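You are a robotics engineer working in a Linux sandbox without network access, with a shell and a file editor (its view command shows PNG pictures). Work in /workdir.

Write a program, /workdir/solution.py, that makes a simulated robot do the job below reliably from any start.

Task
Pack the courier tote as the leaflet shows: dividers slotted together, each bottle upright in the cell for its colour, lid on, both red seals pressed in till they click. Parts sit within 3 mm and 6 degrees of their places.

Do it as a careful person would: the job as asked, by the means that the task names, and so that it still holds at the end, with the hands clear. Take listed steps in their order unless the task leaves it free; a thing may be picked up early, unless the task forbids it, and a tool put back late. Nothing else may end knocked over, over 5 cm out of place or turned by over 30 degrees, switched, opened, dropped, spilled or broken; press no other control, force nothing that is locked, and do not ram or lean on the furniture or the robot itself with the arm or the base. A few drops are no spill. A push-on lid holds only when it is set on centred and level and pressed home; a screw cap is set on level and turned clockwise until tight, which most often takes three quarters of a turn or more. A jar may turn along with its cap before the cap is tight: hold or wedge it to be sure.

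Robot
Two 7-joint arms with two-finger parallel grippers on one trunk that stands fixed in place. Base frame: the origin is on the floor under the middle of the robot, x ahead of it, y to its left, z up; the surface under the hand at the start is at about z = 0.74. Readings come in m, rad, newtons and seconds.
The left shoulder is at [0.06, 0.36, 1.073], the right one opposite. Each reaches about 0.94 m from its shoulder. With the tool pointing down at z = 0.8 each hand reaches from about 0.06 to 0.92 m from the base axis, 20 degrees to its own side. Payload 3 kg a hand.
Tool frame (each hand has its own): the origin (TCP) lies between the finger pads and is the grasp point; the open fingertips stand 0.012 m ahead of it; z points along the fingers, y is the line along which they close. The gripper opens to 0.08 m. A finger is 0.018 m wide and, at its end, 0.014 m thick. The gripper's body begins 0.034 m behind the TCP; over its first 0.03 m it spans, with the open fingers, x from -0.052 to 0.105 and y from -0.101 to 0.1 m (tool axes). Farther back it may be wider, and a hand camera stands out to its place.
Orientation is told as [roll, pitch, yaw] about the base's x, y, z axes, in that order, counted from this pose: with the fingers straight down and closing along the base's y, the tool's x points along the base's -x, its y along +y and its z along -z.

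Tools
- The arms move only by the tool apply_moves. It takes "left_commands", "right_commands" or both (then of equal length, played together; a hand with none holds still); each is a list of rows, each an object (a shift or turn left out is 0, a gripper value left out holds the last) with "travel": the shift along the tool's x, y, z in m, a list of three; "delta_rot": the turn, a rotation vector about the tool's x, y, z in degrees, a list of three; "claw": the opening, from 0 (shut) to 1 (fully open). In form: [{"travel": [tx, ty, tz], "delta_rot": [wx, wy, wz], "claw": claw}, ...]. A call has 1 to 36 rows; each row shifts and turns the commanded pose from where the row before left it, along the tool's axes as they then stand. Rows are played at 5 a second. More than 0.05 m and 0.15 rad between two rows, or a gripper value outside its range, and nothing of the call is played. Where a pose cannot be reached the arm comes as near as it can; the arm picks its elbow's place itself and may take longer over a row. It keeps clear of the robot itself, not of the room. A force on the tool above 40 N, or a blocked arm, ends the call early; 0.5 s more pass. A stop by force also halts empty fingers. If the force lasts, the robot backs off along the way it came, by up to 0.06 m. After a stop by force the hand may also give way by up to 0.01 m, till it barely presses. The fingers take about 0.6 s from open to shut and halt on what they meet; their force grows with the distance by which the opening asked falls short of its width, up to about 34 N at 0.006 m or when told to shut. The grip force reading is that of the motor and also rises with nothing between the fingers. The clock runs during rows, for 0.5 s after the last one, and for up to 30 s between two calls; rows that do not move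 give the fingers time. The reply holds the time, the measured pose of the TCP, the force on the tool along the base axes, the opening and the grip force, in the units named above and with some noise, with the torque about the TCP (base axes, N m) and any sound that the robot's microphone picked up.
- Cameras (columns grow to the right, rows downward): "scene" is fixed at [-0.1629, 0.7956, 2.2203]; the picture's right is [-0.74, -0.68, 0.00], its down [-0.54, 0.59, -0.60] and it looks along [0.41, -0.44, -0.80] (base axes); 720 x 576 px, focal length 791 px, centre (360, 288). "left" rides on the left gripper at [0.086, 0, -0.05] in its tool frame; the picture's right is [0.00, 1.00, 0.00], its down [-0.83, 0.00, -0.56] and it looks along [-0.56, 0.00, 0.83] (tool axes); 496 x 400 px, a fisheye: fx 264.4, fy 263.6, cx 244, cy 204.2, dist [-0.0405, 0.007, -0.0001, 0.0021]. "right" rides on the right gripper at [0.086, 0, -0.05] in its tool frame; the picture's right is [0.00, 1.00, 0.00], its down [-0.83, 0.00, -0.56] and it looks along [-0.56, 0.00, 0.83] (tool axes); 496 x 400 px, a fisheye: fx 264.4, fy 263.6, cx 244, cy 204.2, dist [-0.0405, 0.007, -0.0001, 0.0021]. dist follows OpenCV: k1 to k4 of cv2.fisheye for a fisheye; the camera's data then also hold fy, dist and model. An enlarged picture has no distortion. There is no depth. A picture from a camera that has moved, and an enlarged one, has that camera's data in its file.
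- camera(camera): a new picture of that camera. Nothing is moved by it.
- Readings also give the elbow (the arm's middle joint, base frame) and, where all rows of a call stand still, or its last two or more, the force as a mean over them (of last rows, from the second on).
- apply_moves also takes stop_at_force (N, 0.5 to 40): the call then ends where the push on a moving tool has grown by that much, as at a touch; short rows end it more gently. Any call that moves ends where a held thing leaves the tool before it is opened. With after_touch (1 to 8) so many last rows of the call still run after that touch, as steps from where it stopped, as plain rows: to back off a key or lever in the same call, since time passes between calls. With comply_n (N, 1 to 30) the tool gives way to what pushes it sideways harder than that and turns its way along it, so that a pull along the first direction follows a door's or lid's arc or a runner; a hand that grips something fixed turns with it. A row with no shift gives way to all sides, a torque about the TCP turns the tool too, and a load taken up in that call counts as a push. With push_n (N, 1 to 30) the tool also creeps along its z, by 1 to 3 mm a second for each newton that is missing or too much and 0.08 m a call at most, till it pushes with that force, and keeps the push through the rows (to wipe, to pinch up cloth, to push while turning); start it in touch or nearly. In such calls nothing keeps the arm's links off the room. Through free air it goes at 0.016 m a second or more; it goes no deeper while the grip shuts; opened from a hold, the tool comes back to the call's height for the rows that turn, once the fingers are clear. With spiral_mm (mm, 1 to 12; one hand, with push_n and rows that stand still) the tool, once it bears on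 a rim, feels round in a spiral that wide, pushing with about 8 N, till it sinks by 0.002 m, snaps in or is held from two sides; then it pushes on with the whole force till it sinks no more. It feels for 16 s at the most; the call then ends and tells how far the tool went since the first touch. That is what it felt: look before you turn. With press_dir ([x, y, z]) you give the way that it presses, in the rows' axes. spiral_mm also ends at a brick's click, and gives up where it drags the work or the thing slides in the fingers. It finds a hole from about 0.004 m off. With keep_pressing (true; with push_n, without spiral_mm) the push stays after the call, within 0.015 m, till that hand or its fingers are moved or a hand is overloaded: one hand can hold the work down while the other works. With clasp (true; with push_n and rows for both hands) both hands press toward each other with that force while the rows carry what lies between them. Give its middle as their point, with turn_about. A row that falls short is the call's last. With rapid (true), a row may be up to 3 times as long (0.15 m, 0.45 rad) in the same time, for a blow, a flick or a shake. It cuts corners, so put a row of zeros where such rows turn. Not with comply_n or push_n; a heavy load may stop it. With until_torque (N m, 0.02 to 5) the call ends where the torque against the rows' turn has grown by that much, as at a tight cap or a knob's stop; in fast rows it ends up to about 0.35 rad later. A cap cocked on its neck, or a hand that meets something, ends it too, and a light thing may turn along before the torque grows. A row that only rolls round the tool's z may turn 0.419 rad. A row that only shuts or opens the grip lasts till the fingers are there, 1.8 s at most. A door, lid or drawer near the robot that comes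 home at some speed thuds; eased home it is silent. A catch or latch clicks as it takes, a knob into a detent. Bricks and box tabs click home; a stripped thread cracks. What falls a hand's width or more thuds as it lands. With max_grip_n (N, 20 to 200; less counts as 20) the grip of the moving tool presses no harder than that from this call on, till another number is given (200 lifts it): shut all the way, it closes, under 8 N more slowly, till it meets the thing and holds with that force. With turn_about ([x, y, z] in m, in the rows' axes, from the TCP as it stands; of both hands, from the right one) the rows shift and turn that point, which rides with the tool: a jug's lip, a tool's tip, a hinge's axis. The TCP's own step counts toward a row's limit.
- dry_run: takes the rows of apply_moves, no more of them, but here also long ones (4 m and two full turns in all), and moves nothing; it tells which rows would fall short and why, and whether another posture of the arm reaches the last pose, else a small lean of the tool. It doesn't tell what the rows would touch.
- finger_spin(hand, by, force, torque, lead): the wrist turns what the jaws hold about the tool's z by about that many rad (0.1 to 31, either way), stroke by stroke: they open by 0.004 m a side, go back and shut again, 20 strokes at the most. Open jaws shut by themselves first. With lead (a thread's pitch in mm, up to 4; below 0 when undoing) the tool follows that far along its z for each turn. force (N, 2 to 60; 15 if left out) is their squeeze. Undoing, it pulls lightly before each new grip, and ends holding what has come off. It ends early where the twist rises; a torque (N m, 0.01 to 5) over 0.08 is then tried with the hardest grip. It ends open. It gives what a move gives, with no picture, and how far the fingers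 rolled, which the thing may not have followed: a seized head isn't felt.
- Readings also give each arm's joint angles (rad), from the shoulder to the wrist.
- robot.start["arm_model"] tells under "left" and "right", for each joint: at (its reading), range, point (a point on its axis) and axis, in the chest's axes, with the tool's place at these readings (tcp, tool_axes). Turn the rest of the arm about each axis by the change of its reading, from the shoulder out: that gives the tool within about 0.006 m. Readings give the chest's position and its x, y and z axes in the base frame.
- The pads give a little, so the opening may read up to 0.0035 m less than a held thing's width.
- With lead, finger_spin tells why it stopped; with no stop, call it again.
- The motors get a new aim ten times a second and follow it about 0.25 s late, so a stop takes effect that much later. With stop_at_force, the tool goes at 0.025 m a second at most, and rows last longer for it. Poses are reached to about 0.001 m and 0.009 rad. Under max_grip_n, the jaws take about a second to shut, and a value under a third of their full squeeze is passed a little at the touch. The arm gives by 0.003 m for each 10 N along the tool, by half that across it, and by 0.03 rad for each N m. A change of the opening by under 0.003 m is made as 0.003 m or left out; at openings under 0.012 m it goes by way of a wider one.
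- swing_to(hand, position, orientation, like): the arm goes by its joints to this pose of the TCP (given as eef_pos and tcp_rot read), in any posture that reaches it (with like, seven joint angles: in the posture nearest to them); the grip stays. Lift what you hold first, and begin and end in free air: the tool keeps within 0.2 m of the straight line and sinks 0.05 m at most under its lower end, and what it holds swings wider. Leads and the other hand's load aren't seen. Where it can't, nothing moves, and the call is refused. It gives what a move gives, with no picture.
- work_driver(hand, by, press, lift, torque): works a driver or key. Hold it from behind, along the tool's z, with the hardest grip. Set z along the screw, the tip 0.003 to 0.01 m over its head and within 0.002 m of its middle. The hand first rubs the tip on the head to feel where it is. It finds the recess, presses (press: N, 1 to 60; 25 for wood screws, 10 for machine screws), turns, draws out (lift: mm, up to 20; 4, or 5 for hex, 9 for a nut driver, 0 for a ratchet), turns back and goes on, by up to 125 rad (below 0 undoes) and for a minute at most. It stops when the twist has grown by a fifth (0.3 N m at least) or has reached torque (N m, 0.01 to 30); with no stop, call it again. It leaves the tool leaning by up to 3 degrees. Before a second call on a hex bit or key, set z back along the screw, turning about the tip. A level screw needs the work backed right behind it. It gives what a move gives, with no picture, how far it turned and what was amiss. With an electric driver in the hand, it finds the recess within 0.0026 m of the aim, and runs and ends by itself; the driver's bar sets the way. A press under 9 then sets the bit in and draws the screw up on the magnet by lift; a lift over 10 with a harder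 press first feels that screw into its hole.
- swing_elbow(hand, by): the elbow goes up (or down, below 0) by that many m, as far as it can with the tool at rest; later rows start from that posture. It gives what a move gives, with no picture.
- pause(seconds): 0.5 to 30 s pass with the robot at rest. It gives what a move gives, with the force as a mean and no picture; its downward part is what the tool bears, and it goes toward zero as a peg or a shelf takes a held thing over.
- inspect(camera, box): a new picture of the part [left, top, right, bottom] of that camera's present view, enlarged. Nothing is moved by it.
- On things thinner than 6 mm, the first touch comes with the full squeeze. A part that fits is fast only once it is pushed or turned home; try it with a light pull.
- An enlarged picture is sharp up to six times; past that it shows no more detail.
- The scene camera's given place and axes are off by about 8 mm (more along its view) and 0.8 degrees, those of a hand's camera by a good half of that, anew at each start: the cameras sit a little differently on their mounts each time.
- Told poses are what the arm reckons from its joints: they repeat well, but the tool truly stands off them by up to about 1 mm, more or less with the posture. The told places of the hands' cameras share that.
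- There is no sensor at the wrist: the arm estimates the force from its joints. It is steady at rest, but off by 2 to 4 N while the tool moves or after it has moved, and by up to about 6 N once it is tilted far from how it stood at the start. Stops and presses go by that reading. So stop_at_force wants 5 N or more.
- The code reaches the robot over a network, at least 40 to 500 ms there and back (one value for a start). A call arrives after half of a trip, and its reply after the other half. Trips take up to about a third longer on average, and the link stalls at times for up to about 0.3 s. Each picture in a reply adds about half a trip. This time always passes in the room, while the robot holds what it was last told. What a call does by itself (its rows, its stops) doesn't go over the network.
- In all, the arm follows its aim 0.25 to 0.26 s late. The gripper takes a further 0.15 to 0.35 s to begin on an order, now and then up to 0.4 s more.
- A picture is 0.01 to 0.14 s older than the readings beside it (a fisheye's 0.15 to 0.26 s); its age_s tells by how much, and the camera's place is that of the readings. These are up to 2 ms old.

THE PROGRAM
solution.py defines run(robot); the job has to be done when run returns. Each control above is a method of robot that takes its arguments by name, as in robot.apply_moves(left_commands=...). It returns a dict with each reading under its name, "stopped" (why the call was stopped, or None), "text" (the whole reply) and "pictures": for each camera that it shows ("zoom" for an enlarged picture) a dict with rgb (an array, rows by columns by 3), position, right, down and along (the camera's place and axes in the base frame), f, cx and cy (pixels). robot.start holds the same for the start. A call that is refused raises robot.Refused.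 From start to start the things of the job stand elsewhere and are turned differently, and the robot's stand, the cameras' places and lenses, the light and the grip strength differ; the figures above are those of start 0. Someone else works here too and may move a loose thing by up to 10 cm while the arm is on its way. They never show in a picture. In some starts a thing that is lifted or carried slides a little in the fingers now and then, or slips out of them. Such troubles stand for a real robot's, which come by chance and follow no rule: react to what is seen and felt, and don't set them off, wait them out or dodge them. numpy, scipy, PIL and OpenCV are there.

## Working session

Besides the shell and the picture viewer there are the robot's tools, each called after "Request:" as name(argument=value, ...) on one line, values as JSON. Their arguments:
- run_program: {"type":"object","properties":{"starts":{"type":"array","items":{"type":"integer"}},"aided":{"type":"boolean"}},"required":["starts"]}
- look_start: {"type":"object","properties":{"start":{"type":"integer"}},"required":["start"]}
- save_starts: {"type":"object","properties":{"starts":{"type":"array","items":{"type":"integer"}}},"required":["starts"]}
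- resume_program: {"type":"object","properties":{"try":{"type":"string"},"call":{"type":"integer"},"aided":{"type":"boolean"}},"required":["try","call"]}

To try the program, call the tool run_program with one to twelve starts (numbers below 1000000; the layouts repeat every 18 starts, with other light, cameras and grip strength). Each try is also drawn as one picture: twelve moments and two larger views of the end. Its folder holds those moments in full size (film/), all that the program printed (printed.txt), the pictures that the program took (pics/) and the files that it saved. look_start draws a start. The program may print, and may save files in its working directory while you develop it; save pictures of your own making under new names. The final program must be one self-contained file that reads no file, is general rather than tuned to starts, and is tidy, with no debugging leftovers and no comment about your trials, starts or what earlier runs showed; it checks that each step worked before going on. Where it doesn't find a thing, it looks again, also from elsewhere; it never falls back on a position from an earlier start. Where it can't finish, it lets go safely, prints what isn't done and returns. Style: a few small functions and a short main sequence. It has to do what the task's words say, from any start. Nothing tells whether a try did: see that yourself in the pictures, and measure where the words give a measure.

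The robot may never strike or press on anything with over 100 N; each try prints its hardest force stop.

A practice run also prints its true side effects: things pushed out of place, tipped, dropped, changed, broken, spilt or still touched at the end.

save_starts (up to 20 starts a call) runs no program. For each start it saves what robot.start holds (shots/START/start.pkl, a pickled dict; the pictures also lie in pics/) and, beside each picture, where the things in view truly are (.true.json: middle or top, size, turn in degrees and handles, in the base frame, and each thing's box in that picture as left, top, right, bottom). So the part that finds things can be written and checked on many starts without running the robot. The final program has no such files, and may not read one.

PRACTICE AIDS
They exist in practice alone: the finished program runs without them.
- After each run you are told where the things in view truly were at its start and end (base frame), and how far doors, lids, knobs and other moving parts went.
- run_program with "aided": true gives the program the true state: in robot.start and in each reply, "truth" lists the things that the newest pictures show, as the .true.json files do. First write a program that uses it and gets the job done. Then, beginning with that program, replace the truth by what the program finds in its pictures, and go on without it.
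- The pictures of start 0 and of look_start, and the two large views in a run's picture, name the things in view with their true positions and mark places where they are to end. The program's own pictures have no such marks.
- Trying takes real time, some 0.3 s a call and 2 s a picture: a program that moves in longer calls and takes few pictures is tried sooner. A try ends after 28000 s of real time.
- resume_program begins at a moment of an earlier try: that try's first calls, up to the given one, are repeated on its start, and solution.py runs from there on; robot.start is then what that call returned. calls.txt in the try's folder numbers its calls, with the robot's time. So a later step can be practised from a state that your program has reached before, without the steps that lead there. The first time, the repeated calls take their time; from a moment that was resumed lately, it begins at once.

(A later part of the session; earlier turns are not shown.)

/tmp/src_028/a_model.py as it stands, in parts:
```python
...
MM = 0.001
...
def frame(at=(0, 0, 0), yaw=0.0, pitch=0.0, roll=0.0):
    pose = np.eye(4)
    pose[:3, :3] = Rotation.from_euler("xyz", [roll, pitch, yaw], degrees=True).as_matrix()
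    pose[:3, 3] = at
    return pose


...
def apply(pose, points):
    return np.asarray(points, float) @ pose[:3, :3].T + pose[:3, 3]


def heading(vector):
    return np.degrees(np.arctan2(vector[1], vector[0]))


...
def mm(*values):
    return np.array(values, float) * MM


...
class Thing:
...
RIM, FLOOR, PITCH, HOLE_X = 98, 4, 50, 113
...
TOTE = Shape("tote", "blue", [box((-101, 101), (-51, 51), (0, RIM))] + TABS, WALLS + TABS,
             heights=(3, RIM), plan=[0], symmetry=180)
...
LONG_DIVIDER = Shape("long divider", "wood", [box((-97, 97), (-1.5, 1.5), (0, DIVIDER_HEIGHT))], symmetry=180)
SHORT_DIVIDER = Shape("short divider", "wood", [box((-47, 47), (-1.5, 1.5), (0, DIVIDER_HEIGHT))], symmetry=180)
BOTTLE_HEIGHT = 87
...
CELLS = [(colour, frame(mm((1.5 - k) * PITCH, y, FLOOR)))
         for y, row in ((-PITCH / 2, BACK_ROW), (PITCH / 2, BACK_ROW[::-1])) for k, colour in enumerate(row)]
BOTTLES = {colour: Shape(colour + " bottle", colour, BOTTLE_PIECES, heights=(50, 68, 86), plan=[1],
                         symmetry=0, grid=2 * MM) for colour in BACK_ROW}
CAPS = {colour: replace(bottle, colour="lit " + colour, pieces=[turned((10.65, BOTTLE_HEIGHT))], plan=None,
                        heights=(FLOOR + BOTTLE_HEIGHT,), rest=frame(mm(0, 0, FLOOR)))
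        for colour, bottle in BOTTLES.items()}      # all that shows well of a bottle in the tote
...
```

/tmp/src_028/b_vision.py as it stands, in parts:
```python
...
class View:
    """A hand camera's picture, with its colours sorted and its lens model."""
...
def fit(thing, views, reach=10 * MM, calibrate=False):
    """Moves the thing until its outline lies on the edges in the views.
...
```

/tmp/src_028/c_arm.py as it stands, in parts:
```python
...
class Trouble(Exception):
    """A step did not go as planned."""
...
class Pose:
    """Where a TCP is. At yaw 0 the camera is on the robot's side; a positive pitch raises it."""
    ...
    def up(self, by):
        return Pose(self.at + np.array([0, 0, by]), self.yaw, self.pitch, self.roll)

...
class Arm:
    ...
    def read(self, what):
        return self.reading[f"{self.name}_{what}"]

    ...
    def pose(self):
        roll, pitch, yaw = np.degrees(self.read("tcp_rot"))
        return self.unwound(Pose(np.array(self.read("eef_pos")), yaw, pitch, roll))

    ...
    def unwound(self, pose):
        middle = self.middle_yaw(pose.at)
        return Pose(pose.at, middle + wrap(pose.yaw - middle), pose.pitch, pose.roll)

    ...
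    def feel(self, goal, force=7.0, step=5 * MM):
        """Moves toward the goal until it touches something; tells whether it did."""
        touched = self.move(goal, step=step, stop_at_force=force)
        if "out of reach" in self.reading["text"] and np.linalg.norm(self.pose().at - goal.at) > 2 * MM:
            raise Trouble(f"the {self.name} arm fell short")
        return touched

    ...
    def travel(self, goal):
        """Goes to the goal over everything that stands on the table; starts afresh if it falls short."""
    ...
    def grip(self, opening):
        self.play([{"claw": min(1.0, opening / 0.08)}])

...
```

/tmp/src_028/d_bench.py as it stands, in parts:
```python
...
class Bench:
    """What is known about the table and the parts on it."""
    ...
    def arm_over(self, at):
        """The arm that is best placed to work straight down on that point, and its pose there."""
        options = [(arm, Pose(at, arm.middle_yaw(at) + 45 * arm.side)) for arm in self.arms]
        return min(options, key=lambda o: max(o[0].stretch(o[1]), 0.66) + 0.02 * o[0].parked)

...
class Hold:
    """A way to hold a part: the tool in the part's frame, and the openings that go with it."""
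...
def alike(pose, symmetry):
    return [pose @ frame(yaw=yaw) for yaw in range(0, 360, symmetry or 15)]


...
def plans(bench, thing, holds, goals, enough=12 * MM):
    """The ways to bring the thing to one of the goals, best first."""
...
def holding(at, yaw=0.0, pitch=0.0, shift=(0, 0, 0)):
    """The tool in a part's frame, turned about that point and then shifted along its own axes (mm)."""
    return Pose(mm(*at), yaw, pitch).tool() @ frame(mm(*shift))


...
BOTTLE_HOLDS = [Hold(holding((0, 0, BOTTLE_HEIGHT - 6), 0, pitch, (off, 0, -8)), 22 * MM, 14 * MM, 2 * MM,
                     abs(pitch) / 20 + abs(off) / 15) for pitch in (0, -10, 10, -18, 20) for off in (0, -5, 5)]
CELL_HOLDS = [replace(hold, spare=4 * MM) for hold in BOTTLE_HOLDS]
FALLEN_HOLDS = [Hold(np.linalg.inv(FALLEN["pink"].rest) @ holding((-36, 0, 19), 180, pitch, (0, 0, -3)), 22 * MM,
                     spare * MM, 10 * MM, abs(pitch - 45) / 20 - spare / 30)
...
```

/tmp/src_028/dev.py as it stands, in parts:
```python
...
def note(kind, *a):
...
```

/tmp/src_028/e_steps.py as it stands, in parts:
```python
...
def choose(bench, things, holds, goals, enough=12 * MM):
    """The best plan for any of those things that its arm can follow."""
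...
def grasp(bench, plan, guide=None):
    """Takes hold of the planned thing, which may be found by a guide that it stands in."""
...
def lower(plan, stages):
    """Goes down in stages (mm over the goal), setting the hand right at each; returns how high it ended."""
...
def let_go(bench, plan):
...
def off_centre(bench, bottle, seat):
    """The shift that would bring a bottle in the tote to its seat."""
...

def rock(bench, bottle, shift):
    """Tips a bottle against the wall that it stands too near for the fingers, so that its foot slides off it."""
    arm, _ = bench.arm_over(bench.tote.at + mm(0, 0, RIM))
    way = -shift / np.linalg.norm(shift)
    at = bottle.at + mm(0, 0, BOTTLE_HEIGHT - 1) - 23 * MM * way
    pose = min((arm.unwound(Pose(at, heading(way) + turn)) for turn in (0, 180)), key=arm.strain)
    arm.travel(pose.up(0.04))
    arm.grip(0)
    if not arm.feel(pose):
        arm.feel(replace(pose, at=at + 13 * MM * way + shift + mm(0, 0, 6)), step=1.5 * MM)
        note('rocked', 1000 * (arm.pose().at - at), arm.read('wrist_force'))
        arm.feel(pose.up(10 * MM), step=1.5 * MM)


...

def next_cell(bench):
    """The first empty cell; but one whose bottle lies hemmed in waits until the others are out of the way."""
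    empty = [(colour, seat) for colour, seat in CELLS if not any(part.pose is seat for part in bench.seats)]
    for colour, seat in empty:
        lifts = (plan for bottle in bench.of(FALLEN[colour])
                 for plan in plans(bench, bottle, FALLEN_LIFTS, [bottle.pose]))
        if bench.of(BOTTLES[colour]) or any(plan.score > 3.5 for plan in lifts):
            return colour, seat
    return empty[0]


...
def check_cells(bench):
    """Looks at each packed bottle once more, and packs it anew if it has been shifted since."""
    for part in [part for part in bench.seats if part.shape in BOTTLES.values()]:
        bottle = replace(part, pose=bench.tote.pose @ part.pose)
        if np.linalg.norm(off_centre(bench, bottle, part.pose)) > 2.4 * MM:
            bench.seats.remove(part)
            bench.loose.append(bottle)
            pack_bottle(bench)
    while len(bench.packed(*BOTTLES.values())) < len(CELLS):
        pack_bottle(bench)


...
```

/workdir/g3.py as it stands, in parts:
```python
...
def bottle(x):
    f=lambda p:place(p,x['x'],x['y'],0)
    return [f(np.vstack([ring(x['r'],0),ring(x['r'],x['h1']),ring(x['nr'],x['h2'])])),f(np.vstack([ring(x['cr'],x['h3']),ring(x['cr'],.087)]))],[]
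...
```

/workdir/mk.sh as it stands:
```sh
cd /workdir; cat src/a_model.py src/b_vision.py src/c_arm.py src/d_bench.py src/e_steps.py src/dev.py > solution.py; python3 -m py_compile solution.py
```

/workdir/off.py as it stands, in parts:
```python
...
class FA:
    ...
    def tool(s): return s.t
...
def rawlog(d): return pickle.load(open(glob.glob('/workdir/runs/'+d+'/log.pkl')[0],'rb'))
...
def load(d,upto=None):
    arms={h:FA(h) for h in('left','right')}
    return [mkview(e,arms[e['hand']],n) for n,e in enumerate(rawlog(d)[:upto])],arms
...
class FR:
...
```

View /workdir/v/a.png

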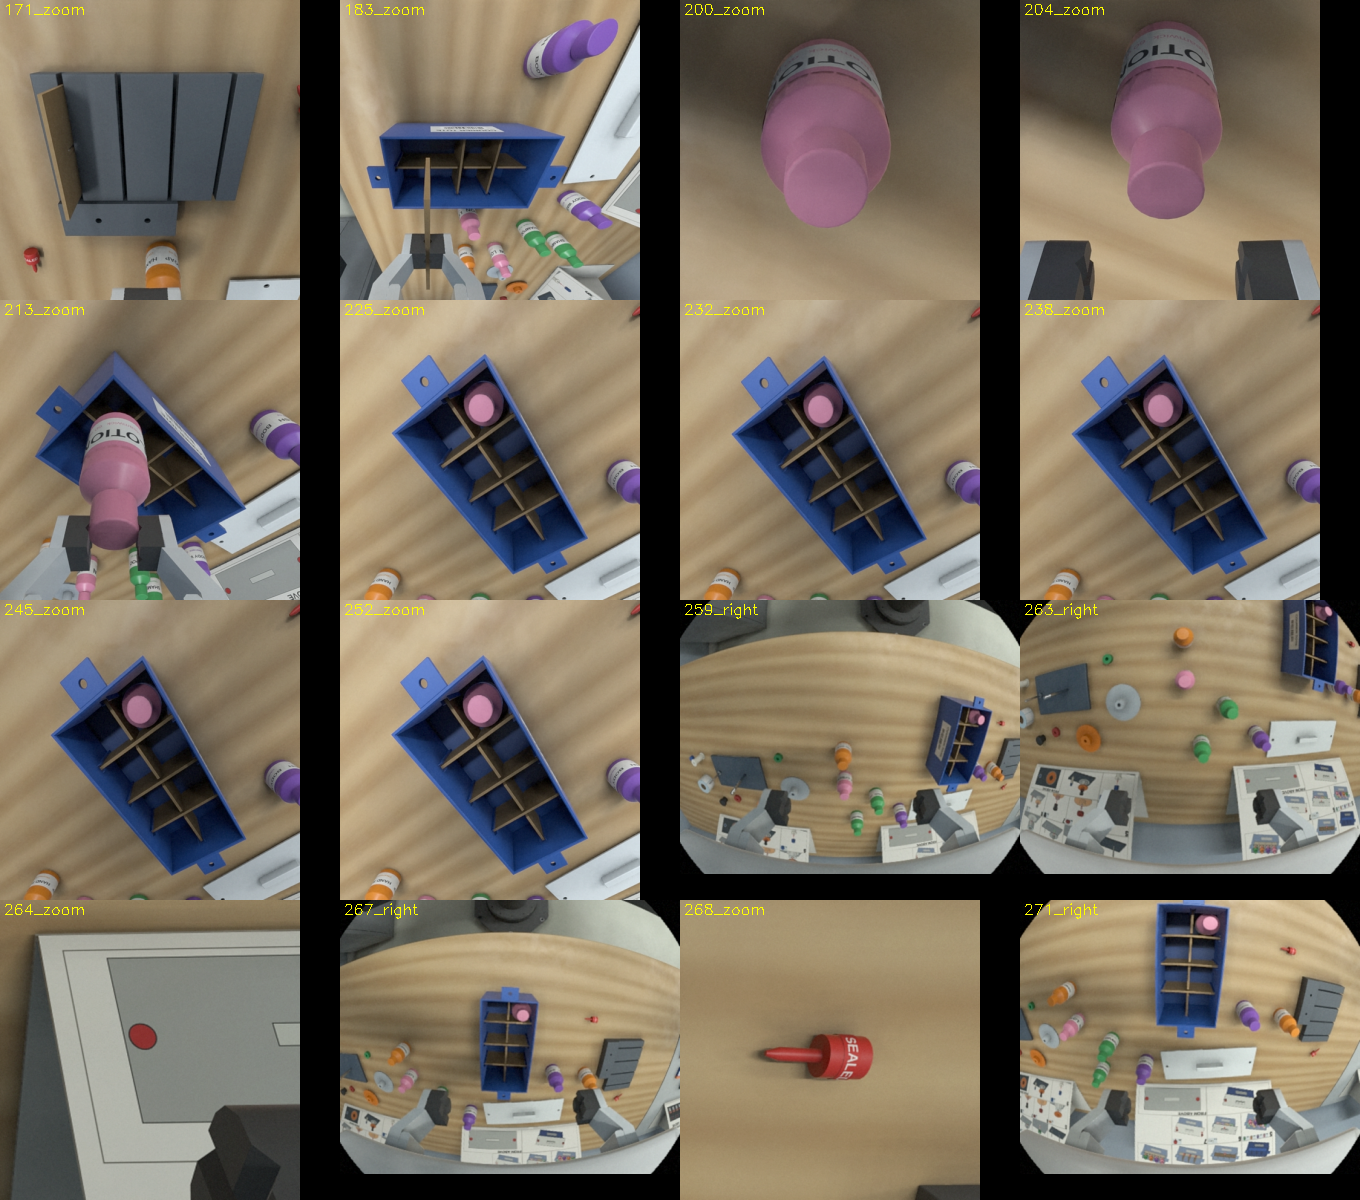

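```bash
cd /workdir && cat > t44.py <<'E'
from off import *
exec(open('src/e_steps.py').read()); note=lambda *a:None
L=rawlog('029_start107'); e=L[-1]
a=FA('left'); a.mount=e['mount']; a.wood=e['wood']; a.o=0.03
fs=sorted(glob.glob('runs/028_start107/pics/*zoom.json'),key=lambda f:int(os.path.basename(f).split('_')[0]))
tote=Thing(TOTE,frame((0.580,-0.0235,0.74),177)); seat=CELLS[0][1]
b=Bench(FR(107)); b.back[:]=1.0
for f in fs:
    j=json.load(open(f)); n=int(os.path.basename(f).split('_')[0])
    if n<220 or n>1200 or abs(j['position'][2]-1.063)>0.003 or abs(j['along'][0]-0.45)>0.03: continue
    j['rgb']=cv2.imread(f[:-4]+'png')[...,::-1]; a.t=frame((0,0,3))
    v=View(j,a); fit(tote,[v],8*MM); cap=fit(Thing(CAPS['pink'],tote.pose@seat),[v],8*MM)
    off=(apply(np.linalg.inv(tote.pose),cap.at)-seat[:3,3])*1000
    b.tote=tote; bot=Thing(BOTTLES['pink'],cap.pose); b.loose=[bot]; b.seats=[Thing(LONG_DIVIDER,frame(mm(0,0,4)))]+[Thing(SHORT_DIVIDER,frame(mm(x,0,4),90)) for x in(-50,0,50)]
    ps=plans(b,bot,CELL_HOLDS,alike(bot.pose,0),4*MM) if n<260 else []
    print(n,np.round(tote.at*1000,1)[:2],round(tote.yaw,1),'off',off.round(1)[:2],round(np.linalg.norm(off),1),round(cap.seen,2),len(ps),[round(p.score,2) for p in ps[:3]])
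E
python3 t44.py
```

```text
225 [579.7 -23.4] 176.9 off [-2.2 -0.9] 2.4 1.0 0 []
232 [580.2 -24.1] 176.9 off [-2.3 -1. ] 2.5 1.0 0 []
238 [580.3 -24. ] 176.9 off [-2.3 -1. ] 2.5 1.0 0 []
245 [580.4 -24.1] 176.9 off [-2.3 -1. ] 2.5 1.0 0 []
252 [580.6 -24.6] 176.9 off [-2.2 -1. ] 2.5 1.0 0 []
310 [581.  -24.4] 176.9 off [-2.3 -1. ] 2.5 1.0 0 []
313 [581.  -24.4] 176.9 off [-2.2 -1. ] 2.4 1.0 0 []
319 [581.  -24.8] 176.9 off [-2.3 -1.1] 2.6 1.0 0 []
326 [580.8 -24.6] 176.9 off [-2.3 -1. ] 2.5 1.0 0 []
332 [581. -25.] 176.9 off [-2.3 -1.1] 2.6 1.0 0 []
339 [581.3 -24.8] 176.9 off [-2.3 -1. ] 2.5 1.0 0 []
399 [581.2 -25. ] 176.9 off [-2.3 -1.1] 2.5 1.0 0 []
402 [581.2 -25.1] 176.9 off [-2.2 -1. ] 2.4 1.0 0 []
408 [581.2 -25.1] 176.9 off [-2.2 -1. ] 2.4 1.0 0 []
414 [581.2 -25.3] 177.0 off [-2.3 -1.1] 2.5 1.0 0 []
421 [581.7 -25.8] 177.0 off [-2.3 -1.1] 2.5 1.0 0 []
427 [581.6 -25.8] 177.0 off [-2.3 -1. ] 2.5 1.0 0 []
485 [581.9 -25.6] 177.1 off [-2.3 -1. ] 2.5 1.0 0 []
488 [581.8 -26.2] 177.1 off [-2.3 -1. ] 2.5 1.0 0 []
494 [582.1 -26.4] 177.1 off [-2.3 -1. ] 2.5 1.0 0 []
500 [582.9 -27.1] 177.2 off [-2.3 -1. ] 2.5 1.0 0 []
507 [583.2 -26.9] 177.3 off [-2.3 -1. ] 2.5 1.0 0 []
513 [583.2 -27.6] 177.3 off [-2.3 -1. ] 2.5 1.0 0 []
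572 [583.8 -27.8] 177.3 off [-2.2 -1. ] 2.4 1.0 0 []
575 [583.9 -27.9] 177.3 off [-2.3 -1. ] 2.5 1.0 0 []
582 [583.9 -28.1] 177.3 off [-2.3 -1.1] 2.5 1.0 0 []
588 [583.9 -28.3] 177.3 off [-2.2 -1.1] 2.5 1.0 0 []
594 [584.  -28.4] 177.3 off [-2.2 -1.1] 2.5 1.0 0 []
600 [584.2 -28.6] 177.4 off [-2.3 -1.1] 2.6 1.0 0 []
660 [584.2 -28.8] 177.4 off [-2.3 -1. ] 2.5 1.0 0 []
663 [584.2 -28.7] 177.4 off [-2.3 -1.1] 2.5 1.0 0 []
669 [584.5 -28.8] 177.4 off [-2.2 -1.1] 2.5 1.0 0 []
676 [584.5 -29. ] 177.4 off [-2.3 -1.1] 2.5 1.0 0 []
682 [584.7 -29.2] 177.4 off [-2.3 -1. ] 2.5 1.0 0 []
688 [585.5 -29.8] 177.4 off [-2.3 -1.1] 2.5 1.0 0 []
747 [586.  -30.3] 177.4 off [-2.3 -1.1] 2.5 1.0 0 []
750 [586.  -30.4] 177.4 off [-2.3 -1.1] 2.5 1.0 0 []
756 [586.1 -30.6] 177.4 off [-2.3 -1.1] 2.5 1.0 0 []
762 [586.6 -30.8] 177.4 off [-2.2 -1.1] 2.5 1.0 0 []
768 [587.6 -31.1] 177.4 off [-2.2 -1.1] 2.5 1.0 0 []
774 [587.7 -31.4] 177.5 off [-2.3 -1.1] 2.5 1.0 0 []
831 [588.  -31.8] 177.5 off [-2.3 -1.1] 2.5 1.0 0 []
834 [588.1 -31.4] 177.5 off [-2.3 -1.1] 2.5 1.0 0 []
840 [588.1 -31.5] 177.4 off [-2.2 -1. ] 2.4 1.0 0 []
846 [588.1 -31.8] 177.5 off [-2.2 -1.1] 2.5 1.0 0 []
852 [588.3 -31.6] 177.5 off [-2.2 -1.1] 2.5 1.0 0 []
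858 [588.  -31.8] 177.4 off [-2.2 -1.1] 2.5 1.0 0 []
916 [588.  -31.6] 177.3 off [-2.2 -1. ] 2.4 1.0 0 []
919 [588.1 -31.6] 177.4 off [-2.2 -1. ] 2.5 1.0 0 []
925 [588.2 -31.9] 177.4 off [-2.2 -1.1] 2.5 1.0 0 []
931 [588.8 -32.2] 177.4 off [-2.2 -1. ] 2.4 1.0 0 []
937 [588.8 -32.4] 177.5 off [-2.2 -1.1] 2.5 1.0 0 []
943 [589.1 -32.8] 177.5 off [-2.2 -1.1] 2.5 1.0 0 []
999 [589.2 -32.9] 177.5 off [-2.2 -1.1] 2.5 1.0 0 []
1002 [589.5 -32.8] 177.5 off [-2.2 -1.1] 2.4 1.0 0 []
1008 [589.5 -32.9] 177.5 off [-2.2 -1. ] 2.5 1.0 0 []
1015 [589.4 -33.1] 177.5 off [-2.2 -1. ] 2.4 1.0 0 []
1021 [589.9 -33.3] 177.5 off [-2.2 -1. ] 2.4 1.0 0 []
1027 [590.2 -33.7] 177.5 off [-2.2 -1.1] 2.5 1.0 0 []
1084 [590.4 -34.3] 177.6 off [-2.2 -1.2] 2.5 1.0 0 []
1087 [590.5 -34.2] 177.6 off [-2.2 -1.2] 2.5 1.0 0 []
1093 [590.4 -34.3] 177.6 off [-2.1 -1.1] 2.4 1.0 0 []
1099 [590.3 -34.2] 177.6 off [-2.1 -1.1] 2.4 1.0 0 []
1127 [590.5 -34.1] 177.6 off [-2.2 -1.1] 2.4 1.0 0 []
1154 [590.3 -34.1] 177.6 off [-2.2 -1.2] 2.5 1.0 0 []
```

```bash
cd /workdir && python3 - <<'E'
def sub(p,*pairs):
    s=open(p).read()
    for a,b in pairs:
        assert s.count(a)==1,(p,a,s.count(a)); s=s.replace(a,b)
    open(p,'w').write(s)
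sub('src/d_bench.py',
('''CELL_HOLDS = [replace(hold, spare=4 * MM) for hold in BOTTLE_HOLDS]
''','''CELL_HOLDS = [replace(hold, spare=4 * MM) for hold in BOTTLE_HOLDS] + [
    Hold(holding((0, 0, BOTTLE_HEIGHT - 6), yaw, 0, (off, 0, -8)), 22 * MM, 4 * MM, 2 * MM, 0.8)
    for yaw in (0, 3, 6, 9, 12) for off in (-7, 7)]
'''))
s=open('src/e_steps.py').read()
a=s.index('def rock('); b=s.index('def next_cell(')
s=s[:a]+'''def rock(bench, bottle, seat, shift):
    """Tips a bottle against the corner that it stands too near for the fingers, so that its foot slides off it."""
    arm, _ = bench.arm_over(bench.tote.at + mm(0, 0, RIM))
    way = bench.tote.pose[:3, :2] @ np.sign(seat[:2, 3]) / np.sqrt(2)
    at = bottle.at + mm(0, 0, BOTTLE_HEIGHT - 1) - 23 * MM * way
    pose = min((arm.unwound(Pose(at, heading(way) + turn)) for turn in (0, 180)), key=arm.strain)
    arm.travel(pose.up(0.04))
    arm.grip(0)
    if not arm.feel(pose):
        arm.feel(replace(pose, at=at + min(13 * MM + shift @ way, 10 * MM) * way + mm(0, 0, 6)), step=1.5 * MM)
        note('rocked', 1000 * (arm.pose().at - at), arm.read('wrist_force'))
        arm.feel(pose.up(10 * MM), step=1.5 * MM)


def centre(bench, bottle, seat):
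    """Shifts a bottle to the middle of its cell."""
    for tolerance in mm(2, 2, 2, 2.4, 2.4, 2.7):
        shift = off_centre(bench, bottle, seat)
        if np.linalg.norm(shift) < tolerance:
            return
        plan = choose(bench, [bottle], CELL_HOLDS, alike(frame(shift) @ bottle.pose, 0), 4 * MM)
        if plan:
            grasp(bench, plan, bench.tote)
            plan.goal[:3, 3] = plan.start[:3, 3] + shift
            plan.arm.feel(plan.arm.pose().up(22 * MM), force=15)
            lower(plan, (22, 12, 3, -3))
            let_go(bench, plan)
        else:
            rock(bench, bottle, seat, shift)
    raise Trouble(f"the {bottle.shape.name} does not stay in the middle of its cell")


'''+s[b:]
open('src/e_steps.py','w').write(s)
E
cat > t45.py <<'E'
from off import *
import time
for st,at,yaw,cells in ((107,(0.58,-0.024),177,(0,3,5)),(104,(0.70,0.06),84,(0,7))):
  b=Bench(FR(st)); b.back[:]=1.0; b.tote=Thing(TOTE,frame((*at,0.74),yaw))
  for k in cells:
    seat=CELLS[k][1]; sg=np.sign(seat[:2,3]); t=time.time()
    b.seats=[Thing(LONG_DIVIDER,frame(mm(0,0,4)))]+[Thing(SHORT_DIVIDER,frame(mm(x,0,4),90)) for x in(-50,0,50)]+[Thing(BOTTLES[c],s) for c,s in CELLS if s is not seat]
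    print('start',st,'cell',k)
    for dy in (4.5,3,1.5,0,-2,-4.5):
        row=[]
        for dx in (-4.5,-2,0,1.5,3,4.5):
            bot=Thing(BOTTLES['pink'],b.tote.pose@frame(mm(dx*sg[0],dy*sg[1],0))@seat@frame(yaw=np.random.rand()*15)); b.loose=[bot]
            shift=(b.tote.pose@seat)[:3,3]-bot.at
            ps=plans(b,bot,CELL_HOLDS,alike(frame(shift)@bot.pose,0),4*MM)
            if ps:
                p=ps[0]; off=np.linalg.norm(p.hold.tool[:2,3])*1000
                row.append('%4.1f/%.0f/%4.0f'%(p.score,off,p.pose(p.goal).yaw-p.pose(p.start).yaw))
            else: row.append('     -     ')
        print('%5.1f'%dy,' '.join(row))
    print('%.1f s each'%((time.time()-t)/36))
E
python3 t45.py
```

```text
start 107 cell 0
  4.5  2.7/7/  15  2.0/7/  15      -           -           -           -     
  3.0  2.8/7/  15  2.0/7/  15  1.6/7/   0      -           -           -     
  1.5  2.6/7/  15  2.3/7/   0  2.2/7/   0  2.0/7/   0      -           -     
  0.0  2.7/7/  -0  2.7/7/   0  2.6/7/   0  2.2/7/  -0  1.6/7/  -0      -     
 -2.0  3.0/7/   0  3.1/7/   0  2.7/7/  -0  2.3/7/   0  2.0/7/ -15  2.0/7/ -15
 -4.5  3.1/5/   0  3.1/7/   0  2.7/7/   0  2.7/7/ -15  2.8/7/ -15  2.8/7/ -15
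1.8 s each
start 107 cell 3
  4.5  2.9/7/ -15  2.0/7/ -15      -           -           -           -     
  3.0  2.7/7/ -15  2.0/7/ -15  1.7/7/   0      -           -           -     
  1.5  2.7/7/ -15  2.3/7/   0  2.2/7/  -0  1.9/7/   0      -           -     
  0.0  2.7/7/   0  2.7/7/   0  2.5/7/   0  2.1/7/   0  1.6/7/   0      -     
 -2.0  3.1/7/  -0  3.0/7/  -0  2.7/7/   0  2.3/7/   0  2.0/7/  15  2.0/7/  15
 -4.5  2.9/7/   0  3.0/7/   0  2.7/7/   0  2.8/7/  15  2.7/7/  15  2.8/7/  15
1.8 s each
start 107 cell 5
  4.5  4.2/0/   0  4.2/0/   0  4.2/0/   0  4.2/0/   0  4.2/0/   0  4.2/0/  -0
  3.0  4.2/0/   0  4.2/0/   0  4.2/0/   0  4.2/0/   0  4.2/0/  15  4.2/0/  15
  1.5  4.2/0/   0  4.2/0/  -0  4.2/0/   0  4.2/0/   0  4.2/0/  15  4.2/0/  -0
  0.0  4.2/0/   0  4.2/0/   0  4.2/0/   0  4.2/0/  -0  4.2/0/   0  4.2/0/   0
 -2.0  4.2/0/  15  4.2/0/  -0  4.2/0/   0  4.2/0/   0  4.2/0/   0  4.2/0/   0
 -4.5  4.2/0/  -0  4.2/0/   0  4.2/0/   0  4.2/0/   0  4.2/0/   0  4.2/0/   0
2.7 s each
start 104 cell 0
  4.5  2.6/7/  15  1.8/7/  15      -           -           -           -     
  3.0  2.5/7/  15  1.8/7/  15  1.4/7/   0      -           -           -     
  1.5  2.5/7/  15  2.1/7/   0  2.0/7/   0  1.7/7/   0      -           -     
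  0.0  2.5/7/   0  2.5/7/   0  2.5/7/   0  2.0/7/   0  1.6/7/   0      -     
 -2.0  2.9/7/   0  2.8/7/   0  2.6/7/   0  2.2/7/   0  1.8/7/ -15  1.8/7/ -15
 -4.5  2.8/7/   0  2.9/7/   0  2.6/7/ -15  2.6/7/ -15  2.7/7/ -15  2.8/7/ -15
1.0 s each
start 104 cell 7
  4.5  2.7/7/  15  2.0/7/  15      -           -           -           -     
  3.0  2.8/7/  15  2.0/7/  15  1.7/7/  -0      -           -           -     
  1.5  2.8/7/  15  2.3/7/   0  2.2/7/   0  2.0/7/   0      -           -     
  0.0  2.7/7/   0  2.7/7/   0  2.5/7/   0  2.2/7/   0  1.7/7/   0      -     
 -2.0  3.0/7/   0  3.0/7/   0  2.7/7/   0  2.3/7/   0  2.0/7/ -15  2.0/7/ -15
 -4.5  3.1/5/   0  3.1/7/  -0  2.7/7/   0  2.7/7/ -15  2.8/7/ -15  2.7/7/ -15
1.7 s each
```

```bash
cd /workdir && cat > x_corner.py <<'E'

_cc=check_cells; _once=[]
def check_cells(bench):
    rounds=[((0,(-2.2,1.2)),(3,(3,-3)),(4,(4.2,0)),(7,(0,3.2)),(1,(3,2))),((0,(3,0.5)),(3,(-3,-3)),(4,(2.4,2.4)),(7,(4.2,1.5)),(6,(-3,2))),((0,(1,4)),(3,(-3,3.5)),(4,(0,-3)),(7,(-3,0)))]
    while len(_once)<len(rounds):
        rnd=rounds[len(_once)]; _once.append(1)
        for k,(dx,dy) in rnd:
            part=next(p for p in bench.seats if p.pose is CELLS[k][1]); sg=np.sign(part.pose[:2,3]); b=replace(part,pose=bench.tote.pose@part.pose); off_centre(bench,b,part.pose)
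            arm,_=bench.arm_over(bench.tote.at+mm(0,0,RIM)); R=bench.tote.pose[:3,:3]; way=R@np.r_[sg,0]/2**.5 if k in(0,3,4,7) else R@np.r_[0,sg[1],0]
            pose=min((arm.unwound(Pose(b.at+mm(0,0,89)-0.007*way*(k in(0,3,4,7)),heading(way)+t)) for t in(0,180)),key=arm.strain)
            arm.travel(pose.up(0.04)); arm.grip(0.026); arm.feel(pose); arm.grip(0); arm.feel(pose.up(0.002))
            goal=replace(pose,at=pose.at+R@mm(dx*sg[0],dy*sg[1],0)+(bench.tote.pose@part.pose)[:3,3]-b.at); arm.feel(goal.up(0.002),step=0.001); arm.feel(goal); arm.grip(0.0245); arm.feel(goal.up(0.03)); _w('##### displaced',k)
        _cc(bench)
    _cc(bench)
_st=steps
def steps(): return _st()[:1]
E
python3 mkres.py 015_start55 12 x_corner.py
```

```text
(no output)
```

Request:
resume_program(try="015_start55", call=412, aided=true)

```text
start 55: the program ran to its end; ended at 1684 s after 647 calls; force stops 0; side effects: none; picture: runs/030_start55/film.png
truly, at the start (base frame, m): courier tote middle [0.608, -0.04, 0.789], turned 103.0 degrees; long divider middle [0.583, 0.222, 0.775], turned -105.0 degrees; short divider middle [0.455, 0.256, 0.775], turned -105.0 degrees; short divider middle [0.498, 0.245, 0.775], turned -105.0 degrees; short divider middle [0.54, 0.233, 0.775], turned -105.0 degrees; green bottle middle [0.817, -0.341, 0.783], turned 121.0 degrees; green bottle middle [0.783, -0.243, 0.783], turned 61.0 degrees; orange bottle middle [0.518, -0.376, 0.783], turned -9.0 degrees; orange bottle middle [0.602, -0.232, 0.783], turned 149.0 degrees; purple bottle middle [0.417, -0.283, 0.783], turned 61.0 degrees; purple bottle middle [0.439, 0.022, 0.783], turned 94.0 degrees; pink bottle middle [0.697, -0.253, 0.783], turned -97.0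 degrees; pink bottle middle [0.349, -0.083, 0.783], turned -97.0 degrees; tote lid middle [0.755, -0.03, 0.753], turned -90.0 degrees; red seal middle [0.714, 0.333, 0.748], turned 172.0 degrees; red seal middle [0.745, 0.159, 0.748], turned -84.0 degrees
truly, at the end (base frame, m): courier tote middle [0.614, -0.042, 0.789], turned 103.0 degrees; long divider middle [0.614, -0.042, 0.774], turned -77.0 degrees; short divider middle [0.603, 0.007, 0.774], turned -167.0 degrees; short divider middle [0.614, -0.042, 0.774], turned -167.0 degrees; short divider middle [0.625, -0.091, 0.774], turned -167.0 degrees; green bottle middle [0.575, 0.026, 0.787], turned -97.0 degrees; green bottle middle [0.655, -0.11, 0.787], turned -151.0 degrees; orange bottle middle [0.584, -0.022, 0.787], turned 5.0 degrees; orange bottle middle [0.644, -0.06, 0.787], turned 162.0 degrees; purple bottle middle [0.596, -0.072, 0.787], turned 75.0 degrees; purple bottle middle [0.633, -0.013, 0.787], turned 62.0 degrees; pink bottle middle [0.622, 0.037, 0.787], turned -33.0 degrees; pink bottle middle [0.606, -0.121, 0.787], turned -75.0 degrees; tote lid middle [0.755, -0.03, 0.753], turned -90.0 degrees; red seal middle [0.714, 0.333, 0.748], turned 172.0 degrees; red seal middle [0.745, 0.159, 0.748], turned -84.0 degrees
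The tote is packed and sealed.
sim 1684 s, cpu 54 s, 647 calls, 139 views
```

```bash
cd /workdir && python3 mkfinal.py; grep -E "off_centre|rocked|displaced|gripped|lowered|NOTE|stopped" runs/030_start55/trace.txt | python3 -c "
import sys,re,numpy as np
last=None
for l in sys.stdin:
    if 'off_centre' in l:
        v=[float(x) for x in re.findall(r'-?\d+\.\d*',l.split('[')[1])][:2]; n=np.hypot(*v)
        if last is None or abs(n-last)>0.25: print('off %.1f'%n,end='; ')
        last=n
    elif 'displaced' in l: print('D'+l.split()[-1],end='; ')
    elif 'gripped' in l: print('\nGRIP w',l.split(' w ')[1][:4],end='; '); last=None
    elif 'rocked' in l: print('\nROCK',end='; '); last=None
    elif 'lowered' in l: print('low',l.split('off ')[1].split(']')[0],end='; ')
    elif 'stopped' in l: print('stop',end='; ')
    else: print(l)
"
```

```text
unused ['_', '__init__', 'run']
undefined []
long fit 32
1436 lines; long: []
off 0.6; D0; off 1.9; D3; off 0.9; D4; off 0.2; D7; off 2.1; D1; off 3.2; 
GRIP w 20.7; stop; low [0.4, -1.0, -0.2; off 0.6; off 1.5; off 3.1; 
GRIP w 20.7; low [0.5, -0.3, 0.1; off 0.8; off 3.4; 
ROCK; off 0.1; off 1.0; off 0.4; off 3.4; 
ROCK; off 4.0; 
GRIP w 20.7; low [0.1, -0.3, -0.1; off 0.1; off 2.1; D0; off 1.6; D3; off 0.3; D4; D7; off 1.0; D6; off 4.1; 
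ROCK; off 5.4; 
GRIP w 20.7; stop; low [0.3, 0.0, -0.3; off 0.2; off 1.4; off 1.8; off 3.9; 
GRIP w 20.7; low [1.1, -0.2, 0.2; off 0.4; off 5.2; 
GRIP w 20.7; low [0.2, 0.0, 0.1; off 0.3; off 5.0; 
ROCK; off 2.7; 
GRIP w 20.7; stop; low [-0.1, -0.4, -0.1; off 0.2; off 2.3; off 0.3; D0; D3; off 1.1; D4; off 2.3; D7; off 1.5; off 1.8; off 0.4; off 3.5; 
GRIP w 20.4; low [0.0, -0.1, -0.3; off 0.4; off 3.5; 
ROCK; off 6.3; 
GRIP w 20.4; low [0.7, -0.5, -0.1; off 0.0; off 0.5; off 4.7; 
GRIP w 20.7; low [0.4, -0.3, -0.1; off 0.5; off 1.5; off 2.0; off 0.6; off 1.4; off 0.4; off 0.0; off 0.4; 
```

```bash
cd /workdir && sed -i 's/if np.linalg.norm(off_centre(bench, bottle, part.pose)) > 2.4 \* MM:/if np.linalg.norm(off_centre(bench, bottle, part.pose)) > 2 * MM:/' src/e_steps.py && python3 mkfinal.py && python3 - <<'E'
import glob,json,cv2,numpy as np,os
fs=sorted(glob.glob('runs/028_start106/pics/*zoom.png'),key=lambda f:int(os.path.basename(f).split('_')[0]))
ims=[]
for f in fs:
    j=json.load(open(f[:-3]+'json')); n=int(os.path.basename(f).split('_')[0])
    if n<480 or j['position'][2]>1.05: continue
    im=cv2.imread(f);  s=min(225/im.shape[1],200/im.shape[0]); im=cv2.resize(np.uint8(255*(im/255)**0.8),None,fx=s,fy=s,interpolation=cv2.INTER_AREA)
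    im=cv2.copyMakeBorder(im,0,200-im.shape[0],0,225-im.shape[1],0); cv2.putText(im,os.path.basename(f)[:-9]+' %.2f %.2f'%tuple(j['position'][:2]),(3,14),0,0.45,(0,255,255)); ims.append(im)
print(len(ims)); ims=ims[-36:]
while len(ims)%6: ims.append(ims[0]*0)
cv2.imwrite('v/a.png',np.vstack([np.hstack(ims[k:k+6]) for k in range(0,len(ims),6)]))
E
```

```text
unused ['_', '__init__', 'run']
undefined []
long fit 32
1436 lines; long: []
42
```

View /workdir/v/a.png

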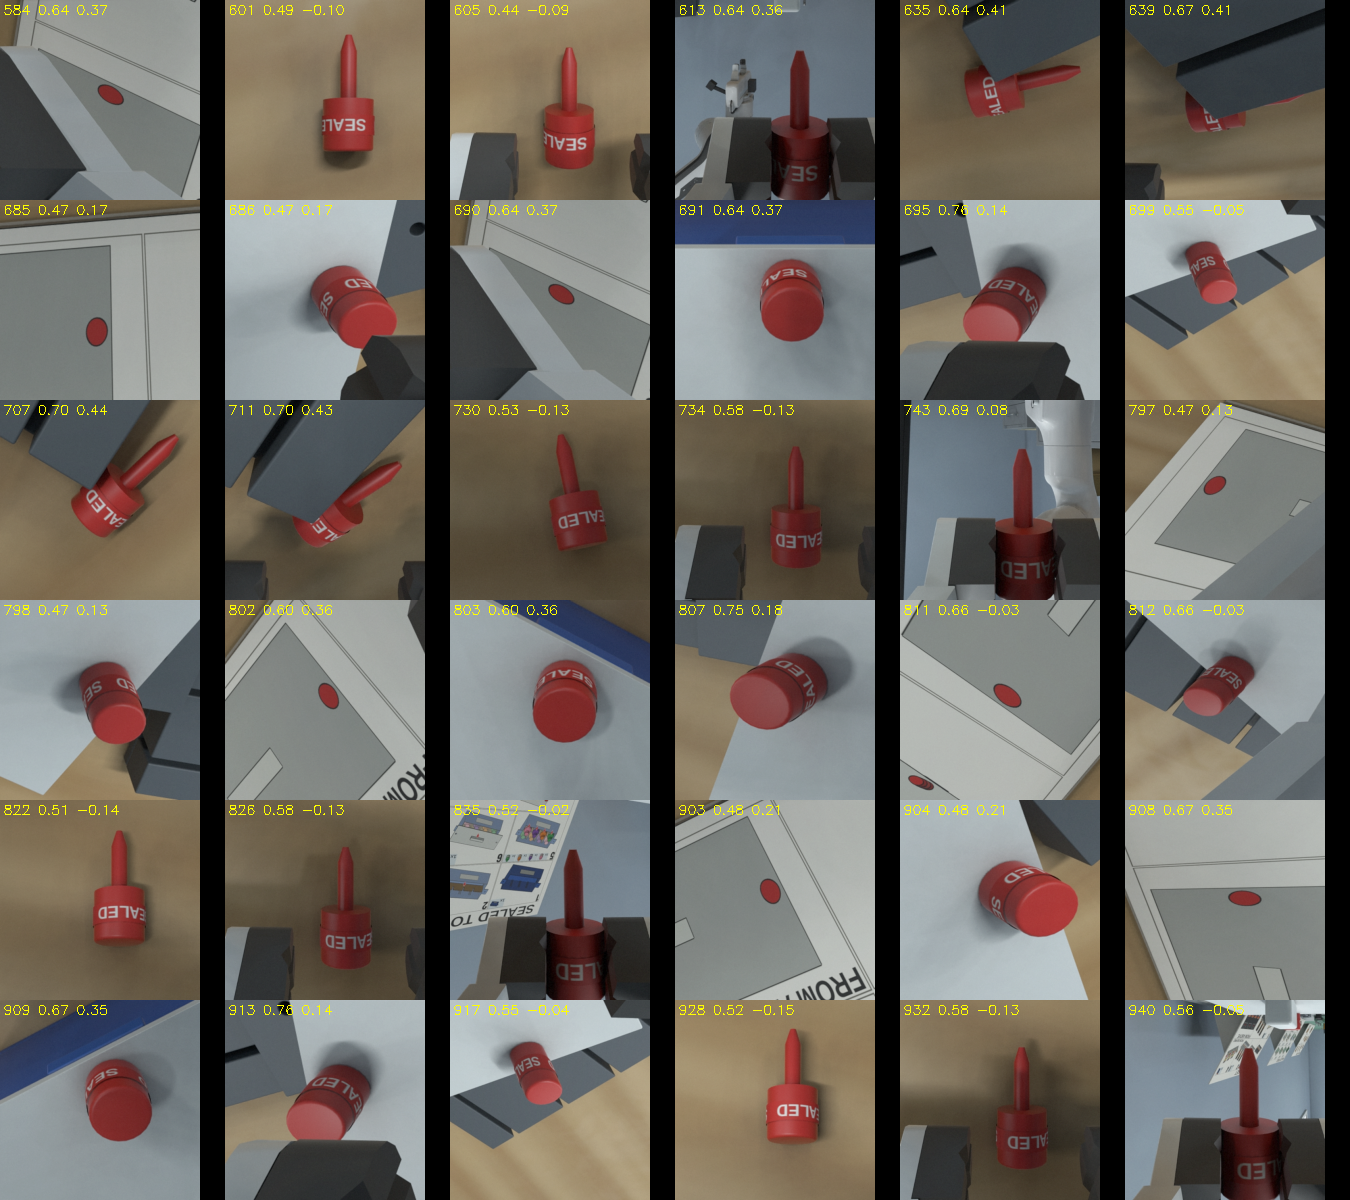

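```bash
cd /workdir && cp solution.py /tmp/final_031.py && rm -rf /tmp/src_031 && cp -r src /tmp/src_031 && grep -c "note(" solution.py
```

```text
0
```

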